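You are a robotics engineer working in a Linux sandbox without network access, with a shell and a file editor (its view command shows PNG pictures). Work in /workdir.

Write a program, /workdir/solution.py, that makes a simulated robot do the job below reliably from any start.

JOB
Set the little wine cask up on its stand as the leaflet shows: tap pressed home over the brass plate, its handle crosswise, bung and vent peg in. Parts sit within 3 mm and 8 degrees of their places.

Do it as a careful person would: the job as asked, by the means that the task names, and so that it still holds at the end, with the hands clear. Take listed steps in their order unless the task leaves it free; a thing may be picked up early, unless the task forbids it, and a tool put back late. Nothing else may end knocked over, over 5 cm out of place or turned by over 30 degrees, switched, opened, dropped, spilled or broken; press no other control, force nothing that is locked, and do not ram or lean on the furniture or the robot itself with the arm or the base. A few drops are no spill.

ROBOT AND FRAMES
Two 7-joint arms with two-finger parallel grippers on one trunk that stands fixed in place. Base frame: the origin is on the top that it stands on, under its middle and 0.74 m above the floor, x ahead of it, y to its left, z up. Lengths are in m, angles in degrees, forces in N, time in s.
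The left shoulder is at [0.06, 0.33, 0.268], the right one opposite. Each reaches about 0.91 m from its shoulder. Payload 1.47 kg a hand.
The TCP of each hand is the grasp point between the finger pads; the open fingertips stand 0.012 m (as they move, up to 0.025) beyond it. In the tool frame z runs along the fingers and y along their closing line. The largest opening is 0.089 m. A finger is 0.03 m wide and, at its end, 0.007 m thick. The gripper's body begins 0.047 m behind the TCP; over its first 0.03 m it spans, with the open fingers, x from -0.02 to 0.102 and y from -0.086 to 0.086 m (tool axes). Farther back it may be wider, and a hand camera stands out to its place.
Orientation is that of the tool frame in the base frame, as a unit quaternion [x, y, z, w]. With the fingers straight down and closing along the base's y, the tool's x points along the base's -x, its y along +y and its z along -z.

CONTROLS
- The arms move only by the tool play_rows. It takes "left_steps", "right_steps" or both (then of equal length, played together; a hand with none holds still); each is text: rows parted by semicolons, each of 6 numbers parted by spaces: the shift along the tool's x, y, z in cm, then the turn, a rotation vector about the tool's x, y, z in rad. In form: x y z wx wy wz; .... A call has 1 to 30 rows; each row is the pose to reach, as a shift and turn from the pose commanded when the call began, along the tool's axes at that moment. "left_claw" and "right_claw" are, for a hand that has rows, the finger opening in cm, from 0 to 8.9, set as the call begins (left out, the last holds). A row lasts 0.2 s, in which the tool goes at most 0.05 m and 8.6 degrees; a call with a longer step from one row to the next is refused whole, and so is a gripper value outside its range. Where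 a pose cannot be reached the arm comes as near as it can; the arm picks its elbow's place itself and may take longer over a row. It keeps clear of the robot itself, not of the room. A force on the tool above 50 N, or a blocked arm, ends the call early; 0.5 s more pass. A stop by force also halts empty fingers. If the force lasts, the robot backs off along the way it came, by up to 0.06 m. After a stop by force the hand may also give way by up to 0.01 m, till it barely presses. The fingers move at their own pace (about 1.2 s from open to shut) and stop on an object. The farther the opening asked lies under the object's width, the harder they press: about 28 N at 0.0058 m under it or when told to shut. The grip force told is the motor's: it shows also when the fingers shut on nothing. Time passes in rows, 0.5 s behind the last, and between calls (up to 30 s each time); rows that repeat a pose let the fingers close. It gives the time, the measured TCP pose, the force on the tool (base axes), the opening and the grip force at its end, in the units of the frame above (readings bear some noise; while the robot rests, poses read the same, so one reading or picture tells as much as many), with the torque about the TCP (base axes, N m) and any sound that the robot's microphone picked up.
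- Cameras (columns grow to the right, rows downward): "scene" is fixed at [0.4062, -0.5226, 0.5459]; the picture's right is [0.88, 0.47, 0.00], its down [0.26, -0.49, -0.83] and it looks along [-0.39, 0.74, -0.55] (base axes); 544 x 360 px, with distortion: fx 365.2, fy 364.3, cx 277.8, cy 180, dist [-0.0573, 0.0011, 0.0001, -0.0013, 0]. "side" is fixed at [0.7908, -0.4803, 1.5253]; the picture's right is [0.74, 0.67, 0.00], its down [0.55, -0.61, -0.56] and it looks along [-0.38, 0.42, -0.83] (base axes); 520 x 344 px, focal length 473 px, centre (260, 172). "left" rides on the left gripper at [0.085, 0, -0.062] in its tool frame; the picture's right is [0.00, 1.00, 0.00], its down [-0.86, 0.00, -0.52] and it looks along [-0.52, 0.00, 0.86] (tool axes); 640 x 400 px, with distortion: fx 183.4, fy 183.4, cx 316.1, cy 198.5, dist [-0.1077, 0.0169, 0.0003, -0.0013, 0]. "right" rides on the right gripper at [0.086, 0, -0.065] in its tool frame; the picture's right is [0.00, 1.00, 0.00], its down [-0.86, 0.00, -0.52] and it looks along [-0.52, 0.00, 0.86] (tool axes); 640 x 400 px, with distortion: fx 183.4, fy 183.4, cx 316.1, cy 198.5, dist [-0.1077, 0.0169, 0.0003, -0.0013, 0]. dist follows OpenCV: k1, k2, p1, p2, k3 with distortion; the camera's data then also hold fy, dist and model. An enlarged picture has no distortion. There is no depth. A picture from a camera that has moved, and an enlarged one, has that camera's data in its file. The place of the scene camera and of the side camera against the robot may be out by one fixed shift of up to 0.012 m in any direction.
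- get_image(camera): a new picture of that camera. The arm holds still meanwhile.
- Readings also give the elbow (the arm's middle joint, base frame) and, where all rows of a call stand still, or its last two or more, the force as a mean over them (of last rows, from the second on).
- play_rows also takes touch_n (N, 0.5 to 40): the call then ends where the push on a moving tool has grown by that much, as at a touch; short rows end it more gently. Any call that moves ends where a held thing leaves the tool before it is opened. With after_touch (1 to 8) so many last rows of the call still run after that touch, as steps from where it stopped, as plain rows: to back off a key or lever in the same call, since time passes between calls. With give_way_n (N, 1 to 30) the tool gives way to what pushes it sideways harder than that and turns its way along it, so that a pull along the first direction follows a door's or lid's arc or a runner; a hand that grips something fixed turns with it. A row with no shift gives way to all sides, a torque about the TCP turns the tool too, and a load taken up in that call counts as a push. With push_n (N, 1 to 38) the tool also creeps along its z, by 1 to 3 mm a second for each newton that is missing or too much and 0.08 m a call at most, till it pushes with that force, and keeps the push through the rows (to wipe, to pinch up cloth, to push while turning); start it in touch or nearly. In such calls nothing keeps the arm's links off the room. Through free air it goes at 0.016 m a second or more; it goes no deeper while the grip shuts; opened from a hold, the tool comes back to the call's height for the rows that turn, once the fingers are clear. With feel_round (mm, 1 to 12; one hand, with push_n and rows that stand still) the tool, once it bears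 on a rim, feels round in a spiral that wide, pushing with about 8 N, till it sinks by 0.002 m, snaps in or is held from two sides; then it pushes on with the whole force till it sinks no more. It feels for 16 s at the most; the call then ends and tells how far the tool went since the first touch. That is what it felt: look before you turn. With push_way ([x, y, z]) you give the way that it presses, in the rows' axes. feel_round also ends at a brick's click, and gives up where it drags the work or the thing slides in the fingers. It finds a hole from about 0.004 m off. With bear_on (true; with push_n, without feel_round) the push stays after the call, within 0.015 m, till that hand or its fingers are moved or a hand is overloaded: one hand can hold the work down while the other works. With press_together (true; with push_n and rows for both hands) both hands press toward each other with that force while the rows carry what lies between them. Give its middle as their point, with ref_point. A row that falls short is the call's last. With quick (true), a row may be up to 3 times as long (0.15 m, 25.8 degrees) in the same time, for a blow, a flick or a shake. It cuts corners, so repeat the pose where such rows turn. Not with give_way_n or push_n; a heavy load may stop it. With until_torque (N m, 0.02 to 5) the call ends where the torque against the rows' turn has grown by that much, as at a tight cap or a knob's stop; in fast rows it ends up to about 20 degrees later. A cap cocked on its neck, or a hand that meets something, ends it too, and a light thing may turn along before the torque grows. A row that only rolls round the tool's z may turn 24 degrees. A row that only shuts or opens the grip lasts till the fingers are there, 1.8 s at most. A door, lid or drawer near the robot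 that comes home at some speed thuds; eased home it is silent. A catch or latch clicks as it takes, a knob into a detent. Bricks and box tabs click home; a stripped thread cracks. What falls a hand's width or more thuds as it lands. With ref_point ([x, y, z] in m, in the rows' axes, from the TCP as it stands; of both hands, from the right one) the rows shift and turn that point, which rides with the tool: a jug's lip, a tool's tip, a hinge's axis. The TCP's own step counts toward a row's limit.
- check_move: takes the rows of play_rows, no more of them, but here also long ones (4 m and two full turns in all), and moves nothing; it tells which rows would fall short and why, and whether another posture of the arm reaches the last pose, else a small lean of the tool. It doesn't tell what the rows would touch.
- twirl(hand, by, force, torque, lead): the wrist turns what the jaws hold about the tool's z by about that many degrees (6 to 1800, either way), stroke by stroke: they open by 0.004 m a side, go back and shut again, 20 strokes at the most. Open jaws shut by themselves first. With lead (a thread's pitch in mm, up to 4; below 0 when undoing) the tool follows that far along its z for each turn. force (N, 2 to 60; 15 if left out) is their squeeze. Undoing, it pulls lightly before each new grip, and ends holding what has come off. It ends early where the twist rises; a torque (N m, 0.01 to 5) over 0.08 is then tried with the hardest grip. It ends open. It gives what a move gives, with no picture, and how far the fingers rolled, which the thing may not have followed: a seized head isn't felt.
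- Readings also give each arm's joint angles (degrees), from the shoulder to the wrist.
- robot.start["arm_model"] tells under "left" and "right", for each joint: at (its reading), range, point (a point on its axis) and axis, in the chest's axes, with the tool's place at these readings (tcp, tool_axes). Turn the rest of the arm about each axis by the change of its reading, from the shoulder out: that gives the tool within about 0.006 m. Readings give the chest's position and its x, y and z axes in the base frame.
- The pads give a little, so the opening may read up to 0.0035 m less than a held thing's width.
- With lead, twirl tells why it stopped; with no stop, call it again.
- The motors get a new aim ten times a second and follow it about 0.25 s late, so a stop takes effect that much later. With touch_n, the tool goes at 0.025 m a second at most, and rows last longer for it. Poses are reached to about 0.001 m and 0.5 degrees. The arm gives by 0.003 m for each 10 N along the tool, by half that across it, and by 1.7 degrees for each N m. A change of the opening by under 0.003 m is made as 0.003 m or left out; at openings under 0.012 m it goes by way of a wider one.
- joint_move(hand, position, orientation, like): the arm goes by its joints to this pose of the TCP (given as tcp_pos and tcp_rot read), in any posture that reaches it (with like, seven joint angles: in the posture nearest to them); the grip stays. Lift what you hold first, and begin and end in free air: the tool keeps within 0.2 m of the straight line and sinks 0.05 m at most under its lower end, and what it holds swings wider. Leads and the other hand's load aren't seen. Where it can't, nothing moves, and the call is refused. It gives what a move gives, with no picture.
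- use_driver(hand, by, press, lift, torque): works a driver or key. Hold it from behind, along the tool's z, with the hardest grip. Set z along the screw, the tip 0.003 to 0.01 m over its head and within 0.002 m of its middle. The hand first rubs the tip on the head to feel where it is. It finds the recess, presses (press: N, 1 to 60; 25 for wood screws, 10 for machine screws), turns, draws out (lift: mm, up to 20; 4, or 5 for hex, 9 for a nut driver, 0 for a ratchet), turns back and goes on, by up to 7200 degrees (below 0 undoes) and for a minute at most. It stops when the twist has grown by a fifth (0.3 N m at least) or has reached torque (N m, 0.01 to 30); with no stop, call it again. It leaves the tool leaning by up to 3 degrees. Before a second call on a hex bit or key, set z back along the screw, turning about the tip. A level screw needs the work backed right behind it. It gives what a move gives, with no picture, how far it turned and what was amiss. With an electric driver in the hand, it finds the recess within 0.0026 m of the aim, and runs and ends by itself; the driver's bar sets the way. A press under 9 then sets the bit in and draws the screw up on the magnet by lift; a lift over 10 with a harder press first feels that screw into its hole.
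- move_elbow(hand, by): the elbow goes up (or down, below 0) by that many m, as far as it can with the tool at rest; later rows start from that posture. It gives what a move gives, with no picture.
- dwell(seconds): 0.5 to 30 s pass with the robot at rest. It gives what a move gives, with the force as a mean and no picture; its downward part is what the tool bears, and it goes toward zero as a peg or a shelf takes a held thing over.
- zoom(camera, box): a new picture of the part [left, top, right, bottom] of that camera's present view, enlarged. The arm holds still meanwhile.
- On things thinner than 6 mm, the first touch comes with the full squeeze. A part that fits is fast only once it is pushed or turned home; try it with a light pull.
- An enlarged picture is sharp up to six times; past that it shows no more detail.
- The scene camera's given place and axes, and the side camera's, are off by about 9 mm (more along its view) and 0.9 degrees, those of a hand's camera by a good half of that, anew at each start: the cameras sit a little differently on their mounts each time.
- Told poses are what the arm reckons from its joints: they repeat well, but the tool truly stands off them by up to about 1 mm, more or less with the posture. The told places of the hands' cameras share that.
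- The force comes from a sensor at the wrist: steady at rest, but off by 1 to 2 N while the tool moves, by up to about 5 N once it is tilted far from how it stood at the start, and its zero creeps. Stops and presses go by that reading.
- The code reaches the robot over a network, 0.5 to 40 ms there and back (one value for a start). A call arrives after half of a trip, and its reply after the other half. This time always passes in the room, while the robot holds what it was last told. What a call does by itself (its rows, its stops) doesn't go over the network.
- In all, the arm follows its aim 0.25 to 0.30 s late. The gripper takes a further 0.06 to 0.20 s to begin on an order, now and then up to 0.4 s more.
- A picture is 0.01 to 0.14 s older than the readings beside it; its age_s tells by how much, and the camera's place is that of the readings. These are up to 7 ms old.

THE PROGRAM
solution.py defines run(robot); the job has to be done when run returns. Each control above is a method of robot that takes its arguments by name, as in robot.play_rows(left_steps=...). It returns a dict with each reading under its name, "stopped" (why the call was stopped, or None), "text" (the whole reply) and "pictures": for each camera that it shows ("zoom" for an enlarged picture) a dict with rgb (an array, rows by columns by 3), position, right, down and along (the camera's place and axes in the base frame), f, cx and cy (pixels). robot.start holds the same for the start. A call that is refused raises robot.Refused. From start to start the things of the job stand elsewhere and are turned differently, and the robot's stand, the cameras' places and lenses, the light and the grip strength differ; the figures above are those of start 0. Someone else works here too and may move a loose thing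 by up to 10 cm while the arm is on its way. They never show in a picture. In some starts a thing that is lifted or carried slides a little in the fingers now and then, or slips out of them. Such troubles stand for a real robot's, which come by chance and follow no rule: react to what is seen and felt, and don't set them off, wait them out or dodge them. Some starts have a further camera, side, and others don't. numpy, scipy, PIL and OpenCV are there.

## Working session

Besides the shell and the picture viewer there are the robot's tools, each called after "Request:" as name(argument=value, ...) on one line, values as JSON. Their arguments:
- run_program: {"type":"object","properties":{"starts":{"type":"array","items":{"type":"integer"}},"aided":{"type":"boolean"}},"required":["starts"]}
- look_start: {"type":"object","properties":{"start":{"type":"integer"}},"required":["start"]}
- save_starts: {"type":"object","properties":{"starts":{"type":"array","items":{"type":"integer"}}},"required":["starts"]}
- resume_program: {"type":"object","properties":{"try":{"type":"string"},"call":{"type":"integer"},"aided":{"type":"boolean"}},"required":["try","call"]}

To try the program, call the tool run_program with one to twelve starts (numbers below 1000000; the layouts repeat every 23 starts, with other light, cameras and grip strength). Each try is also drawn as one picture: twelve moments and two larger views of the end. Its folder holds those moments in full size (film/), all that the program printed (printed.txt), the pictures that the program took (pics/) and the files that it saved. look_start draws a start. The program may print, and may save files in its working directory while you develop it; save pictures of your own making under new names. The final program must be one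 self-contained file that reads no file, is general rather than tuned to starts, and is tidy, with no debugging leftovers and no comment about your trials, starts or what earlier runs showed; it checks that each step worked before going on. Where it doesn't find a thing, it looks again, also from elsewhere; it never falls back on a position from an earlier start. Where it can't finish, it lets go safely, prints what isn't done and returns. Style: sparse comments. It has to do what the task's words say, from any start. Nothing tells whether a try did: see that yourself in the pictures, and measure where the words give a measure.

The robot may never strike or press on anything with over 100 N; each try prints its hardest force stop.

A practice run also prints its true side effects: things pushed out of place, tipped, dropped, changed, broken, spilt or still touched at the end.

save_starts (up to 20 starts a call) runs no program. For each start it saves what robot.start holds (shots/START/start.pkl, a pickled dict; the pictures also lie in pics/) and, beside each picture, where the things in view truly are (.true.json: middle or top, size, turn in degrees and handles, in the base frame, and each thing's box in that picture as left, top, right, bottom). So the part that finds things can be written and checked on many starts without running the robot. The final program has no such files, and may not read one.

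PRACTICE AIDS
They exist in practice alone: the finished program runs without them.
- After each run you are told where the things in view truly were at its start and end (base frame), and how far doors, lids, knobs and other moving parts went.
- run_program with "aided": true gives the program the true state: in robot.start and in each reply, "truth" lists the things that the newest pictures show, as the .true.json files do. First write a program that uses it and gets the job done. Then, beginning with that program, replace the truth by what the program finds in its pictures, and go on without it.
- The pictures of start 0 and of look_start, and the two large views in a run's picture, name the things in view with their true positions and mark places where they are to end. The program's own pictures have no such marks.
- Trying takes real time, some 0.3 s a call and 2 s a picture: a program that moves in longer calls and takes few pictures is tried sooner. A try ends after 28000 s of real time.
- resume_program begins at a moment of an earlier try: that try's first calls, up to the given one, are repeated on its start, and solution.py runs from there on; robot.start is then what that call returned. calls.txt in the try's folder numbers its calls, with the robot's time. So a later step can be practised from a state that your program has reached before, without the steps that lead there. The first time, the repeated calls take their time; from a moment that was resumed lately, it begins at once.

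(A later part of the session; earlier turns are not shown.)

View /workdir/m.png

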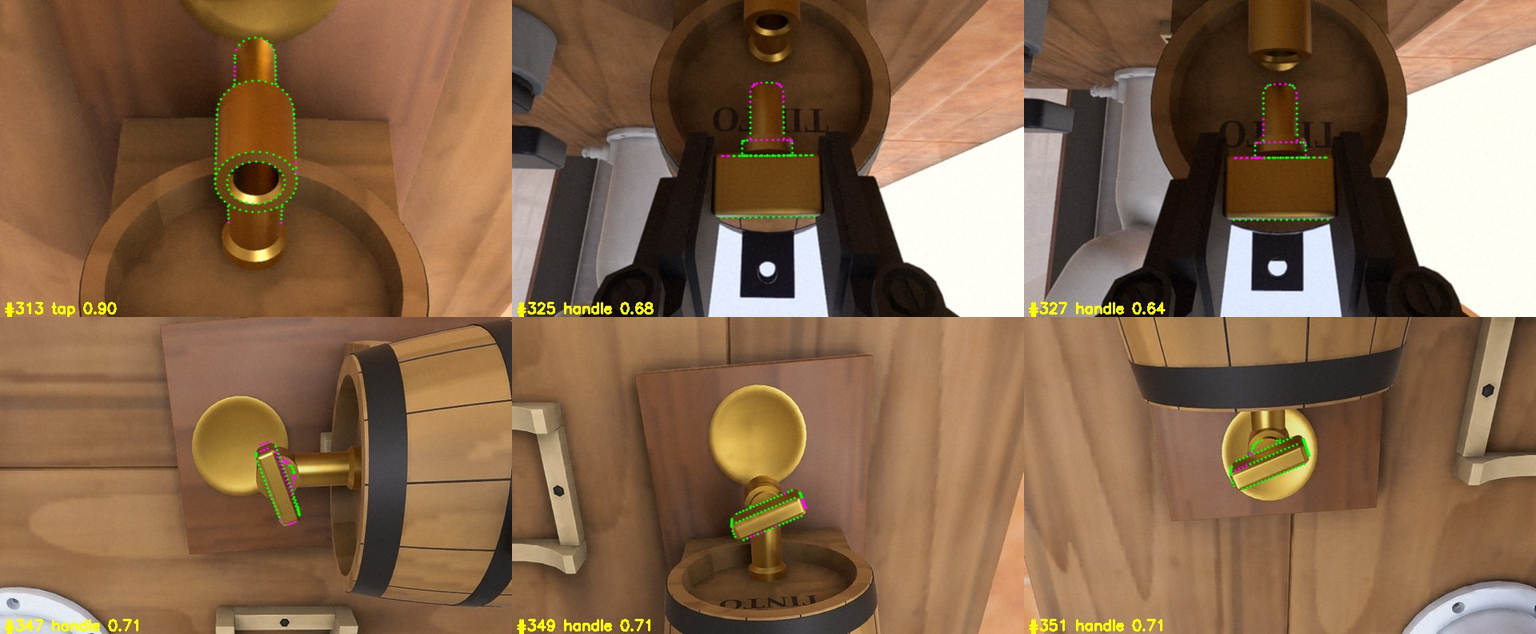

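```bash
cd /workdir; ls; wc -l dev/p*.py; cat dev/p6_recovery.py
```

```text
__pycache__
build.sh
dev
dev_bak_ctx4
dev_bak_ctx6
dev_bak_ctx7
dev_bak_ctx8
ev.py
m.png
m2.png
mont.py
pics
runs
rv.sh
shots
sl.sh
solution.py
start0
sub.py
tr.py
  281 dev/p1_geo.py
  203 dev/p2_shapes.py
  294 dev/p3_vision.py
  186 dev/p4_arm.py
  249 dev/p5_bench.py
  280 dev/p6_recovery.py
  368 dev/p7_job.py
   26 dev/plan0.py
 1887 total


LOOKOUTS = (("right", (0.17, -0.12)), ("right", (0.19, 0.14)), ("left", (0.17, 0.52)))
YAWS = [turn(Z, yaw) for yaw in sorted(range(-165, 181, 15), key=abs)]
WAYS_TO_LIE = {SADDLE: (0, 90), RAIL: (90, 0), TAP: (0, 180), HANDLE: (0, 90), BUNG: (90,), PEG: (90,)}


class Recovery:
    """Finds a part that has fallen, and turns it over by as many grips as it takes till its usual grip fits again."""

    def __init__(self, bench):
        self.bench, self.before, self.random = bench, [], np.random.default_rng(0)

    def overview(self):
        bench, views = self.bench, []
        for side, spot in LOOKOUTS:
            arm = getattr(bench, side)
            bench.make_way(arm)
            arm.grip(0)
            bench.go(arm, hanging((*spot, 0.28), 0))
            views.append(arm.look())
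        return views

    def arms(self, part):
        return sorted((self.bench.left, self.bench.right), key=lambda arm: arm is not part.arm)

    def in_hole(self, part, station):
        return part in self.bench.holes and tilt(station) < 10

    @property
    def reach_ahead(self):
        """How far ahead things may be set down, well short of the bench's edge."""
        return self.bench.rack.pose[0, 3] + 0.15

    def obstacles(self, part):
        return self.bench.others(part) + self.bench.fixtures + [(TRUNK, np.eye(4))]

    def reaches(self, arm, part, T):
        return arm.reaches(T, self.bench.others(part) + self.bench.fixtures)

    def spots(self, part, radius):
        """Where to look: straight under where the part last was, then wherever the bench has changed."""
        last, others = apply(part.pose, part.shape.middle), self.bench.others(part)
        plumb = last - np.arange(0, last[2], 0.002)[:, None] * Z
        yield np.r_[last[:2], plumb[clearance(plumb, others) < 0, 2].max(initial=0)]
        found = [c for pair in zip(self.before, self.overview()) for c in changes(*pair, part.shape.size, others)]
        tried = []
        for _, spot in sorted(found, key=lambda c: -c[0] * np.exp(-norm((c[1] - last)[:2]) / 0.2)):
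            if all(norm(spot - other) > radius for other in tried):
                tried.append(spot)
                yield spot

    def close_ups(self, part, spot, radius):
        """Pictures of a spot from nearly above, each from another side."""
        bench, size = self.bench, part.shape.size
        arm = bench.left if spot[1] > 0.3 else bench.right
        bench.make_way(arm)
        arm.grip(0.06)
        box = spot + np.array(list(product((-1, 1), (-1, 1), (0, 0.5)))) * (radius + size / 2)
        obstacles, eyes = self.obstacles(part), []
        for back, rise, yaw in product((0.03, -0.02, -0.07, -0.12), (0, 0.08), (0, 90, -90, 45, -45, 135, -135, 180)):
            T = hanging(spot + Z * (0.11 + 0.7 * size + rise), yaw) @ shift(-back, 0, 0)
            eye = (T @ arm.rig)[:3, 3]
            if (all(norm((eye - other)[:2]) > 0.07 for other in eyes) and gap(make_hand(0.06), T, obstacles) > 0.005
                    and clearance(np.linspace(spot + Z * 0.025, eye, 40), bench.others(part)).min() > 0
                    and self.reaches(arm, part, T) and attempt(bench.go, arm, T)):
                eyes.append(eye)
                yield arm.close_up(box, 0)

    def find(self, part):
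        bench, shape = self.bench, part.shape
        others, wide = bench.others(part), 0.025 + 0.35 * shape.size
        for spot in islice(self.spots(part, wide), 8):
            guesses = [T for T in (part.pose, part.taken_from, bench.place(part))
                       if T is not None and norm(apply(T, shape.middle)[:2] - spot[:2]) < wide]
            for radius, enough in ((wide, FAIR_MATCH), (0.015 + 0.1 * shape.size, GOOD_MATCH)):
                views = list(islice(self.close_ups(part, spot, radius), 3))
                T, quality = tumbled(views, shape, part.period, spot, radius, others, guesses) if views else (None, 0)
                if quality < enough or bench.clashes(part, T):
                    break
                spot, guesses = np.r_[apply(T, shape.middle)[:2], apply(T, shape.corners)[:, 2].min()], [T]
            else:
                T = raised(T, max(0, -spot[2]))
                # The ends of the cask look alike from above; it is taken to have turned the shorter way.
                return part.put(facing(T, bearing(part.pose), 180) if part is bench.cask else T)
        raise Missing(f"the {shape.name} has fallen and was not found")

    def twins(self, part, T):
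        """Poses that put a part into the same space as T."""
        if part.period == 1:
            T = T @ turn(Z, np.degrees(np.arctan2(T[2, 1], T[2, 0])))
        return [T @ turn(Z, yaw) for yaw in range(0, 360, 360 if part is self.bench.cask else max(part.period, 30))]

    def has_room(self, arm, part, tool, opening):
        """Whether the hand can come straight down to a pose beside a part."""
        obstacles = self.obstacles(part)
        return (all(gap(make_hand(opening), raised(tool, height), obstacles) > 0.5 * MM for height in (0, 0.015, 0.05))
                and self.reaches(arm, part, tool))

    def ready(self, part, T):
        """Whether a part at T can be taken by its usual grip."""
        if part.taken_from is not None and np.less(apart(T, part.taken_from), (0.004, 10)).all():
            return True
        return tilt(T) < 45 and self.has_room(part.arm, part, T @ part.grip.pose, part.grip.opening)

    def free_spots(self, part):
        grid = np.array(list(product(self.reach_ahead - np.arange(0, 0.13, 0.02),
                                     np.arange(-0.24, 0.6, 0.02), [0])))
        grid = grid[clearance(grid + Z * 0.005, self.obstacles(part)) > part.shape.size / 2 + 0.02]
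        spots = []
        for spot in sorted(grid, key=lambda p: norm(p - part.pose[:3, 3])):
            if all(norm(spot - other) > 0.06 for other in spots):
                spots.append(spot)
        return [shift(*spot) for spot in spots[:6]]

    def stations(self, part):
        """Groups of poses to set a part down in, those with less left to do first."""
        bench, shape = self.bench, part.shape
        if part is bench.cask:
            yield from ([bench.place(part) @ turn(X, roll)] for roll in (0, 35, -35, 70, -70))
            return
        spots, halfway_in = self.free_spots(part), shift(0, 0, -0.5 * shape.corners[:, 2].min())
        if part in (bench.handle, bench.peg):
            yield [halfway_in @ bench.place(part) @ yaw for yaw in YAWS]
        if part in bench.holes:
            hole = halfway_in @ bench.tray.pose @ shift(bench.holes[part][0] * MM)
            upright = [hole @ yaw @ part.rest for yaw in YAWS]
        else:
            upright = [spot @ yaw for spot in spots for yaw in YAWS[::2]]
        yield [T for T in upright if any(self.ready(part, twin) for twin in self.twins(part, T))]
        if part is bench.tap and tilt(part.pose) > 45:
            yield upright
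        for height, way in product((0, 0.008), WAYS_TO_LIE[shape]):
            lying = raised(resting(shape, turn(Z, 90) @ turn(X, 90) @ turn(Z, way)), height)
            yield [spot @ yaw @ lying for yaw in YAWS[::2] for spot in spots]

    def grips(self, part, station):
        """Poses of the part, each with a grip that stays above the bench there and at station; the surest first."""
        found = []
        for T, faces in product(self.twins(part, part.pose), PINCHES[part.shape]):
            tip = fingertip(faces.width)
            hand = make_hand(faces.opening).corners + Z * (tip - fingertip(faces.opening))
            proud = part.shape.skin[abs(apply(inv(faces.pose), part.shape.skin)[:, 1]) > faces.width / 2 + 0.5 * MM]
            lever = norm(apply(inv(faces.pose), part.shape.middle)[::2])
            for angle, side in product(range(0, 360, 5), (0, 180)):
                G = faces.pose @ turn(Y, angle) @ turn(Z, side)
                leans = 180 - tilt(T @ G), 180 - tilt(station @ G)
                for aside, depth in product((0, -6, 6, -9, 9, -12, 12), (14, 9, 6, 4.5, 3)) if max(leans) < 100 else ():
                    pose = G @ shift(aside * MM, 0, depth * MM - tip)
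                    x, _, z = apply(inv(pose), proud).T
                    if (all(apply(P @ pose, hand)[:, 2].min() > 1.2 * MM for P in (T, station))
                            and not any((abs(x) < 0.0165) & (z < tip + MM))):
                        cost = (0.08 * leans[0] + 0.03 * leans[1] + 30 * abs((T @ G)[2, 1]) + 60 * lever
                                - min(15 - abs(aside), depth) + self.random.normal(0, 0.3))
                        found.append((cost, T, faces._replace(pose=pose)))
        return [f[1:] for f in sorted(found, key=lambda f: f[0])]

    def passes(self, part, T, grip):
        """Whether the open hand can come straight down round the part at T."""
        T = raised(T, 1)
        return all(gap(make_hand(grip.opening), raised(T @ grip.pose, height), [(part.shape, T)]) > 0.5 * MM
                   for height in (0, 0.01, 0.03))

    def plans(self, part):
        """Arm, pose of the part, grip and station for each way to bring a part nearer to its usual grip."""
        for stations in filter(None, self.stations(part)):
            grips = [(T, grip) for T, grip in self.grips(part, stations[0])[:300]
                     if self.passes(part, T, grip) and self.passes(part, stations[0], grip)]
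            for arm in self.arms(part):
                untried = list(range(len(stations)))
                usable = ((T, grip) for T, grip in grips if self.has_room(arm, part, T @ grip.pose, grip.opening))
                for T, grip in islice(usable, 20):
                    k = next((k for k in untried if self.has_room(arm, part, stations[k] @ grip.pose, grip.opening)), None)
                    if k is not None:
                        untried.remove(k)
                        yield arm, T, grip, stations[k]

    def arrive(self, arm, T):
        return attempt(self.bench.go, arm, T) and apart(arm.pose, T)[0] < 0.003

    def rehearse(self, arm, part, grip, station):
        """Tries the way to a station with the empty hand; tells the station as measured from there."""
        bench = self.bench
        if not self.arrive(arm, raised(station @ grip.pose, part.corners[:, 2].max() + 0.015)):
            return None
        if not self.in_hole(part, station):
            return station
        if apart(station, bench.place(part))[0] < 0.02:
            holder, sigma, shape = bench.host(part), spread(1, 1, 0.5, 0.3, 0.3, 0.3), None
        else:
            holder, sigma, shape = bench.tray, spread(1, 1), make_hole(*bench.holes[part])
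        local = inv(holder.pose) @ station
        bench.measure(arm, holder, sigma, shape)
        return holder.pose @ local

    def pick_up(self, part):
        """Grips and lifts a part by the first plan that the robot goes along with; tells the arm and the station."""
        bench = self.bench
        for arm, T, grip, station in islice(self.plans(part), 12):
            bench.make_way(arm)
            arm.grip(grip.opening)
            station = self.rehearse(arm, part, grip, station)
            if station is not None and self.arrive(arm, raised(T @ grip.pose, 0.04)):
                part.put(T)
                if not bench.measure(arm, part, SEATED * 0.6, enough=FAIR_MATCH):
                    raise Trouble(f"the {part.shape.name} is no longer where it was")
                bench.seize(arm, part, grip)
                bench.lift(arm)
                return arm, station
        return None

    def drag(self, part):
        """Draws a part that no grip fits into the open, under the shut fingertips."""
        bench, obstacles = self.bench, self.obstacles(part)
        points = apply(part.pose, part.shape.skin)
        ways = [0.045 * turn(Z, yaw)[:3, 0] for yaw in range(0, 360, 30)]
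        by = max((way for way in ways if points[:, 0].max() + way[0] < self.reach_ahead + 0.02),
                 key=lambda way: sum(clearance(points + k * way, obstacles).min() for k in (0.2, 0.5, 1)))
        top = points[np.argmax(points[:, 2] + 2 * points @ by)]
        for lean, arm, yaw in product((-3, 3, -25, -45, -60), self.arms(part), range(0, 360, 30)):
            T = hanging(top, yaw, lean) @ shift(-0.011 * np.sign(lean), 0, -fingertip(0))
            if all(self.has_room(arm, part, shift(*k * by) @ T, 0) for k in (0, 1)):
                bench.make_way(arm)
                arm.grip(0)
                if self.arrive(arm, raised(T, 0.015)):
                    arm.move(raised(T, -0.003), 0.001, touch_n=2)
                    arm.play([shift(*k * by) @ arm.aim for k in np.linspace(0, 1, 15)], push_n=3,
                             push_way=(inv(arm.aim)[:3, :3] @ -Z).tolist())
                    return arm.rise(0.03)
        raise Trouble(f"the {part.shape.name} lies out of reach")

    def refit(self, arm, swings=(0,)):
        """Measures the held part, which may have swung about the pinch."""
        part, pivot = arm.load, arm.pose @ shift(0, 0, fingertip(arm.opening) - 0.006)
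        closing = abs(part.local[1, :3]) > 0.7
        guesses = [pivot @ turn(Y, swing) @ inv(pivot) @ part.pose for swing in swings]
        sigma = spread(*np.where(closing, 0.8, 1.5), *np.where(closing, 3, 1))
        self.bench.measure(arm, part, sigma, guesses=guesses, enough=FAIR_MATCH)

    def set_down(self, arm, station):
        bench, part = self.bench, arm.load
        bench.go(arm, arm.carrying(raised(station, 0.03)))
        self.refit(arm, range(-30, 31, 10))
        arm.move(arm.carrying(raised(station, 0.016)), 0.005, touch_n=4)
        self.refit(arm)
        if self.in_hole(part, station):
            heights = np.linspace(-0.5 * part.shape.corners[:, 2].min() + MM, 0, 7)
            for miss in ((0, 0), (1, 0), (-1, 0), (0, 1), (0, -1), (0, 0)):
                if bench.ease_down(arm, shift(*np.array(miss) * MM) @ station, heights, 1.2):
                    break
                arm.rise(0.005)
                self.refit(arm)
        else:
            bench.ease_down(arm, station, np.arange(0.006, -0.002, -0.0015), 1.2)
        arm.release()
        arm.rise(0.05, 0.008)

    def set_up(self, part):
        bench = self.bench
        for _ in range(6):
            self.find(part)
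            started = part in (bench.tap, bench.bung, bench.peg) and apart(part.pose, bench.place(part))[0] < 0.008
            if started or bench.at_place(part):
                part.put(facing(part.pose, bearing(bench.place(part)), part.period), bench.host(part))
                break
            usable = [T for T in self.twins(part, part.pose) if self.ready(part, T)]
            if usable:
                part.put(min(usable, key=lambda T: abs(wrap(bearing(T) - part.yaw))))
                bench.make_way(part.arm)
                if self.arrive(part.arm, part.pose @ part.viewpoint):
                    break
            held = self.pick_up(part)
            if held:
                self.set_down(*held)
            else:
                self.drag(part)
        else:
            raise Trouble(f"the {part.shape.name} could not be stood up")
        bench.make_way(part.arm)
        part.lost = False
```

```bash
cd /workdir; cat dev/p7_job.py
```

```text
class Job(Bench):
    """The leaflet's steps; each can be begun again from wherever an earlier go at it stopped."""

    def __init__(self, robot):
        super().__init__(robot)
        self.recovery, self.tap_home = Recovery(self), False
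        self.lookouts = cycle(hanging((0.16 + 0.03 * k, 0.02 * k, 0.22), 25 * k) for k in range(4))

    def calibrate(self, arm, yaws):
        """Finds how the hand camera really sits, from views of the base all round."""
        base, sightings = self.base, []
        for yaw, z in zip(yaws, (0.12, 0.19, 0.12, 0.16)):
            self.go(arm, hanging((*base.pose[:2, 3], z), yaw) @ shift(-0.055, 0, 0))
            view = arm.close_up(apply(base.pose, BASE.points), 0.015)
            T, quality = fit([view], BASE, base.pose, spread(8, 8, 8, 0.5, 0.5, 1))
            if quality >= GOOD_MATCH:
                sightings.append((view, T))
        if len(sightings) >= 3:
            mount, T, misfit = camera_mount(sightings, BASE)
            if misfit < 0.7 * MM:
                arm.mount[:], arm.calibrated = mount, True
                return base.put(T)
        base.local = None
        raise Trouble(f"the {arm.side} camera's views of the base disagree")

    def survey(self):
        self.left.travel(PARK["left"])
        for arm, yaws in ((self.right, (-60, 20, 100, 180)), (self.left, (150, 90, 20, -45))):
            if self.base.local is None:
                self.go(self.right, next(self.lookouts))
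                found = self.spot(self.right.look(), self.base, (0.2, 0.08), 0.25, spread(3, 3, 8, 0.5, 0.5, 2))
                if not found:
                    raise Trouble("the base was not found")
                self.base.put(found[0])
            if not arm.calibrated:
                self.make_way(arm)
                self.calibrate(arm, yaws)
        self.locate(self.tray, hanging((0, -0.02, 0.16), -30))
        for part, (x, _) in self.holes.items():
            part.put(self.tray.pose @ shift(x * MM, 0, 0) @ part.rest)
        self.park(self.left)
        for saddle, side in zip(self.saddles, (1, -1)):
            saddle.carrier, saddle.local = self.rack, shift(0, side * 0.035, 0)
        self.locate(self.rack, hanging((0, 0, 0.18), 90))
        for saddle in self.saddles:
            saddle.put(saddle.pose)
        for part in self.rail, self.cask:
            self.locate(part, part.viewpoint)
        self.fixtures.append((CHOCK, self.cask.pose @ inv(self.cask.rest)))

    def note_bench(self):
        """Keeps pictures of the whole bench, against which a fallen part will show."""
        self.recovery.before = self.recovery.overview()
        self.park(self.left)

    def fetch(self, part, above):
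        """Brings a part to a spot near its place, given in the place's axes."""
        arm = part.arm
        if arm.load is not part:
            self.take(part)
            self.lift(arm)
        self.go(arm, arm.carrying(self.place(part) @ shift(*above)))
        self.check_hold(arm, (0, 0.005, 0.01, 0.015))

    def let_go(self, arm, rise):
        arm.release(self.host(arm.load))
        arm.rise(rise)

    def lower(self, arm, part, depth):
        """Sets the held part down into its place, which it enters at depth above it."""
        def goal(height):
            return arm.carrying(raised(self.place(part), height))
        arm.move(goal(depth + 0.003), 0.005, touch_n=5)
        arm.tare()
        arm.move(goal(-0.003), 0.0015, touch_n=3)
        self.check_hold(arm)
        for _ in range(2):
            if self.offset(part)[2] > 0.004:
                down = (inv(arm.aim)[:3, :3] @ -Z).tolist()
                arm.play([arm.aim] * 5, push_n=10, feel_round=2, push_way=down)
                self.check_hold(arm)
        if self.offset(part)[2] > 0.004:
            arm.move(goal(depth + 0.02), 0.005)
            raise Trouble(f"the {part.shape.name} did not go in")
        self.press(arm, goal(0)[2, 3], 7, 12)

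    def press(self, arm, level, light, firm):
        """Pushes down till the tool is at that level under the light force, or bears the firm one; then eases off."""
        anchor = arm.pose
        for _ in range(40):
            force, left = arm.force[2], arm.pose[2, 3] - level
            if force >= firm or (force >= light and left < 0.7 * MM) or left < -0.004:
                break
            arm.lean(np.clip((firm - force) / 3, 1, 2) * MM, anchor)
        for _ in range(6):
            if arm.force[2] > 3:
                arm.lean(-min(3, (arm.force[2] - 2) / 3) * MM, anchor)

    def set_on_base(self, part):
        """Fits a saddle, the rail or the cask."""
        arm = self.right
        depth = {SADDLE: 0.015, RAIL: 0.03, CASK: 0.004}[part.shape]
        self.fetch(part, (0, 0, depth + 0.035))
        if not self.measure(arm, self.base, ON_BENCH):
            self.find_base()
            raise Trouble("the base was not where it had been")
        self.lower(arm, part, depth)
        self.let_go(arm, part.hover)
        if not (self.measure(arm, self.base, ON_BENCH) and self.measure(arm, part, SEATED) and self.fitted(part)):
            raise Trouble(f"the {part.shape.name} does not sit right")

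    def make_room(self):
        """Slides the stand out by its rail where the left hand could not work between the tap and its own column."""
        def room(T):
            tcp = apply(T, (0.11, 0, 0))[:2]
            camera = tcp + 0.11 * (T @ turn(Z, -10))[:2, 0]
            return min(norm(tcp - self.left.column) - 0.131, norm(camera - self.left.column) - 0.08)
        arm, base = self.right, self.base
        if room(base.pose) > 0.008:
            return
        self.take(self.rail)
        by = next((d for d in np.arange(0.01, 0.12, 0.002) if room(shift(d) @ base.pose) > 0.018), 0.12)
        arm.move(shift(by) @ arm.aim, 0.003, touch_n=15)
        base.put(self.rail.pose @ inv(self.places[self.rail][1]))
        self.measure(arm, base, ON_BENCH)
        arm.move(arm.carrying(self.place(self.rail)), 0.002)
        self.let_go(arm, self.rail.hover)
        if not (self.measure(arm, base, ON_BENCH) and room(base.pose) > 0.008):
            raise Trouble("the stand did not slide far enough")
        for part in *self.saddles, self.rail:
            self.measure(arm, part, SEATED)

    def see_cask(self):
        """Measures the cask and the base under it with the right hand's camera."""
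        arm, cask = self.right, self.cask
        if norm(self.left.pose[:2, 3] - cask.pose[:2, 3]) < 0.25:
            self.park(self.left)
        self.locate(cask, cask.viewpoint)
        T = cask.pose
        self.measure(arm, self.base, ON_BENCH)
        cask.put(T, cask.carrier)
        if norm(self.offset(cask)) > 0.012:
            raise Trouble("the cask is off its saddles")

    def brace(self):
        """Sets the right fingers against the cask's rear rim."""
        arm, cask = self.right, self.cask
        self.see_cask()
        seat = cask.pose @ shift(np.clip(-self.offset(cask)[0], -MM, MM))
        brace = seat @ hanging((-0.0698, 0, -0.02), 180, 10) @ shift(0.015, 0, -fingertip(0.065))
        back = shift(*-0.02 * cask.pose[:3, 0]) @ brace
        arm.grip(0.065)
        self.go(arm, raised(back, 0.1))
        arm.move(back, 0.01, touch_n=5)
        arm.move(brace, 0.005)

    def unbrace(self):
        arm = self.right
        arm.move(shift(*-0.012 * self.cask.pose[:3, 0]) @ arm.aim, 0.004)
        arm.rise(0.1)

    def squeeze(self, step, anchor):
        """Moves the hands toward each other along the cask, keeping the right one at anchor; tells the force."""
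        left, right, axis = self.left, self.right, self.cask.pose[:3, 0]
        drift = np.clip((right.pose - anchor)[:3, 3] @ axis, -MM, MM)
        goals = shift(*-(step + drift) * axis) @ left.aim, shift(*(step - drift) * axis) @ right.aim
        stopped = left.call("play_rows", **left.rows([goals[0]] * 2), **right.rows([goals[1]] * 2))["stopped"]
        left.aim, right.aim = (left.pose, right.pose) if stopped else goals
        return max(left.force @ axis, -right.force @ axis)

    def see_head(self):
        arm, cask = self.left, self.cask
        self.go(arm, cask.pose @ hanging((0.125, 0, 0.05), -10, 10))
        if not self.measure(arm, cask, spread(1.5, 1.5, 1, 1, 0.2, 0.2), HEAD):
            raise Trouble("the tap hole was not seen")

    def insert_tap(self):
        arm, tap = self.left, self.tap

        def goal(out, dy=0, dz=0):
            return arm.carrying(self.place(tap) @ shift(out, dy * MM, dz * MM))
        if arm.load is not tap:
            arm.grip(tap.grip.opening)
            self.see_head()
        self.fetch(tap, (0.028, 0, 0.001))
        for miss in ((0, 0), (0, 0), (0, 1.3), (0, -1.3), (1.3, 0), (-1.3, 0)):
            arm.move(goal(0.016, *miss), 0.005)
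            arm.move(goal(-0.002, *miss), 0.001, touch_n=4)
            if self.offset(tap)[0] < 0.006:
                arm.unload(self.cask)
                return arm.grip(0.026)
            arm.move(goal(0.028), 0.003)
            self.check_hold(arm)
        raise Trouble("the tap did not enter its hole")

    def drive_tap(self):
        """Presses the tap home with the edge of the shut left fingers, against the right hand."""
        arm, tap, axis = self.left, self.tap, self.cask.pose[:3, 0]
        push = tap.pose @ hanging((0.009, 0, -0.002), -10, 10) @ shift(0.015, 0, -fingertip(0))
        if apart(arm.pose, push)[0] > 0.04:
            self.go(arm, shift(*0.015 * axis) @ push)
        arm.move(shift(*0.005 * axis) @ push, 0.005)
        arm.grip(0)
        arm.tare()
        arm.move(shift(*-0.005 * axis) @ push, 0.001, touch_n=3)
        anchor, force, arm.heard = self.right.pose, 0, ""
        for _ in range(24):
            self.tap_home = "snap" in arm.heard or force > 45
            if self.tap_home or (arm.pose - push)[:3, 3] @ axis < -0.012:
                break
            force = self.squeeze(min(1.5, max(0.7, (46 - force) / 5)) * MM, anchor)
        for _ in range(10):
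            if force < 3:
                break
            force = self.squeeze(-min(4, max(1, force / 2.5)) * MM, anchor)
        arm.move(shift(*0.005 * axis) @ arm.aim, 0.004)
        arm.rise(0.05)

    def set_tap(self):
        arm, tap = self.left, self.tap
        if not (self.tap_home and tap.carrier is self.cask):
            self.brace()
            try:
                if tap.carrier is not self.cask:
                    self.insert_tap()
                self.drive_tap()
            finally:
                self.unbrace()
        arm.grip(0.03)
        self.measure(arm, self.cask, spread(1.5, 1.5, 1, 0.2, 0.2, 0.2), HEAD)
        self.check_fitted(tap, hanging((0.033, -0.004, 0.069), -10, 10), spread(1, 0.4, 0.4, 2, 1, 1))
        if not self.tap_home:
            raise Trouble("the tap did not snap home")

    def centre_cask(self):
        """Eases the cask back by its lugs if it has shifted on its saddles."""
        arm, cask = self.right, self.cask
        self.see_cask()
        for limit in (1.4, 1.8, 2.2):
            if abs(self.offset(cask)[0]) < limit * MM and self.fitted(cask):
                return self.park(arm)
            self.take(cask)
            goal = arm.carrying(self.place(cask))
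            arm.play([raised(goal, height * MM) for height in (0, 1, 2, 3, 3, 3, 3, 2, 1, 0, 0)])
            self.let_go(arm, cask.hover)
            self.see_cask()
        raise Trouble("the cask does not sit right")

    def see_host(self, part):
        """Measures the part that is to take this one, with the left hand's camera."""
        arm, host = self.left, self.host(part)
        T = self.place(part)
        self.go(arm, flat(*T[:3, 3], bearing(self.cask.pose)) @ hanging((-0.01, 0, 0.08), 0))
        if host is not self.cask:
            self.measure(arm, self.cask, SEATED * 0.7, HEAD if host is self.tap else CASK)
        if not self.measure(arm, host, SEATED if host is self.cask else spread(0.7, 0.7, 0.3, 1, 0.5, 0.5)):
            raise Trouble(f"the {host.shape.name} was not seen")

    def feed(self, part, depth, stop, limit, entered):
        """Lowers a small part into its hole, till it is stop above its place or, below entered, meets that force."""
        arm = self.left
        for k in range(4):
            if arm.load is not part or k == 2:
                self.see_host(part)
            self.fetch(part, (0, 0, depth + 0.02))
            arm.move(arm.carrying(raised(self.place(part), depth + 0.004)), 0.005)
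            self.check_hold(arm)
            self.ease_down(arm, self.place(part), np.r_[np.arange(depth, stop + MM, -0.002), stop], limit)
            self.check_hold(arm)
            if self.offset(part)[2] < entered:
                return
            arm.move(arm.carrying(raised(self.place(part), depth + 0.006)), 0.003)
        raise Trouble(f"the {part.shape.name} did not enter its hole")

    def check_fitted(self, part, viewpoint, sigma):
        """Looks at a fitting in its place, from another side if need be."""
        arm, host = self.left, self.host(part)
        for yaw in (0, -25, -50):
            part.put(self.place(part), host)
            self.go(arm, flat(*part.pose[:3, 3], bearing(self.cask.pose) + yaw) @ viewpoint)
            seen = self.measure(arm, part, sigma)
            if seen and self.fitted(part):
                return
        if not seen:
            part.put(part.pose)
            part.lost = True
        raise Trouble(f"the {part.shape.name} does not sit right")

    def set_handle(self):
        """The handle sits loosely, and a push on the tap would tip the cask: it is let go just above its seat."""
        arm, handle = self.left, self.handle
        if not self.fitted(handle):
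            self.feed(handle, 0.016, 0.001, 1.2, 0.005)
            self.let_go(arm, 0.05)
        self.check_fitted(handle, hanging((0.01, 0, 0.08), 0), spread(0.5, 0.5, 2, 0.5, 0.5, 6))

    def set_plug(self, part):
        """Starts the bung or the vent peg in its hole and presses it down with the shut fingers."""
        arm, host = self.left, self.host(part)
        depth, top = -part.shape.corners[:, 2].min(), part.shape.corners[:, 2].max()
        above = hanging((0, 0, top + fingertip(0)), 0)
        if part.carrier is not host:
            self.feed(part, depth, 0.002, 8 if part is self.bung else 4, depth - 0.002)
            arm.unload(host)
            arm.grip(part.grip.width + 0.008)
            arm.move(raised(part.pose @ above, 0.005))
        else:
            self.go(arm, raised(part.pose @ above, 0.005))
        arm.grip(0)
        arm.tare()
        arm.move(raised(self.place(part) @ above, -0.002), 0.0015, touch_n=3)
        self.press(arm, (self.place(part) @ above)[2, 3], 25 if part is self.bung else 12, 44)
        arm.rise(0.034, 0.008)
        arm.grip(0.03)
        self.check_fitted(part, hanging((0.01, 0, 0.08), 0), spread(0.5, 0.5, 2, 0.5, 0.5, 0))

    def recover(self, failures):
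        """Sets fallen parts up again; a part that keeps failing is put down, to be gripped afresh."""
        for arm in self.left, self.right:
            if arm.load and (arm.load.lost or failures in (2, 5)):
                self.put_back(arm)
        for part in self.parts:
            if part.lost:
                self.recovery.set_up(part)

    def persist(self, name, step):
        """Begins a step again after each trouble; tells whether it got done."""
        troubles = []
        while len(troubles) < 7 and sum(isinstance(t, Missing) for t in troubles) < 2:
            try:
                self.recover(len(troubles))
                step()
                return True
            except Trouble as trouble:
                print(f"{name}: {trouble}")
                troubles.append(trouble)
        return False

    def steps(self):
        return [("looking round", self.survey),
                ("a look over the bench", self.note_bench),
                *((f"{which} saddle in its slot", partial(self.set_on_base, saddle))
                  for which, saddle in zip(("front", "rear"), self.saddles)),
                ("rail in the saddles", partial(self.set_on_base, self.rail)),
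                ("room at the tap's end", self.make_room),
                ("cask on the saddles", partial(self.set_on_base, self.cask)),
                ("a second look over the bench", self.note_bench),
                ("tap pressed home", self.set_tap),
                ("cask in the middle", self.centre_cask),
                ("handle in the tap", self.set_handle),
                ("bung in", partial(self.set_plug, self.bung)),
                ("vent peg in", partial(self.set_plug, self.peg)),
                ("last look at the handle", self.set_handle),
                ("last look at the cask", self.centre_cask)]


def run(robot):
    job = Job(robot)
    steps = job.steps()
    for k, (name, step) in enumerate(steps):
        if not job.persist(name, step):
            print("Not done:", "; ".join(name for name, _ in steps[k:]))
            break
    for arm in job.left, job.right:
        attempt(job.put_back, arm)
        attempt(job.park, arm)
```

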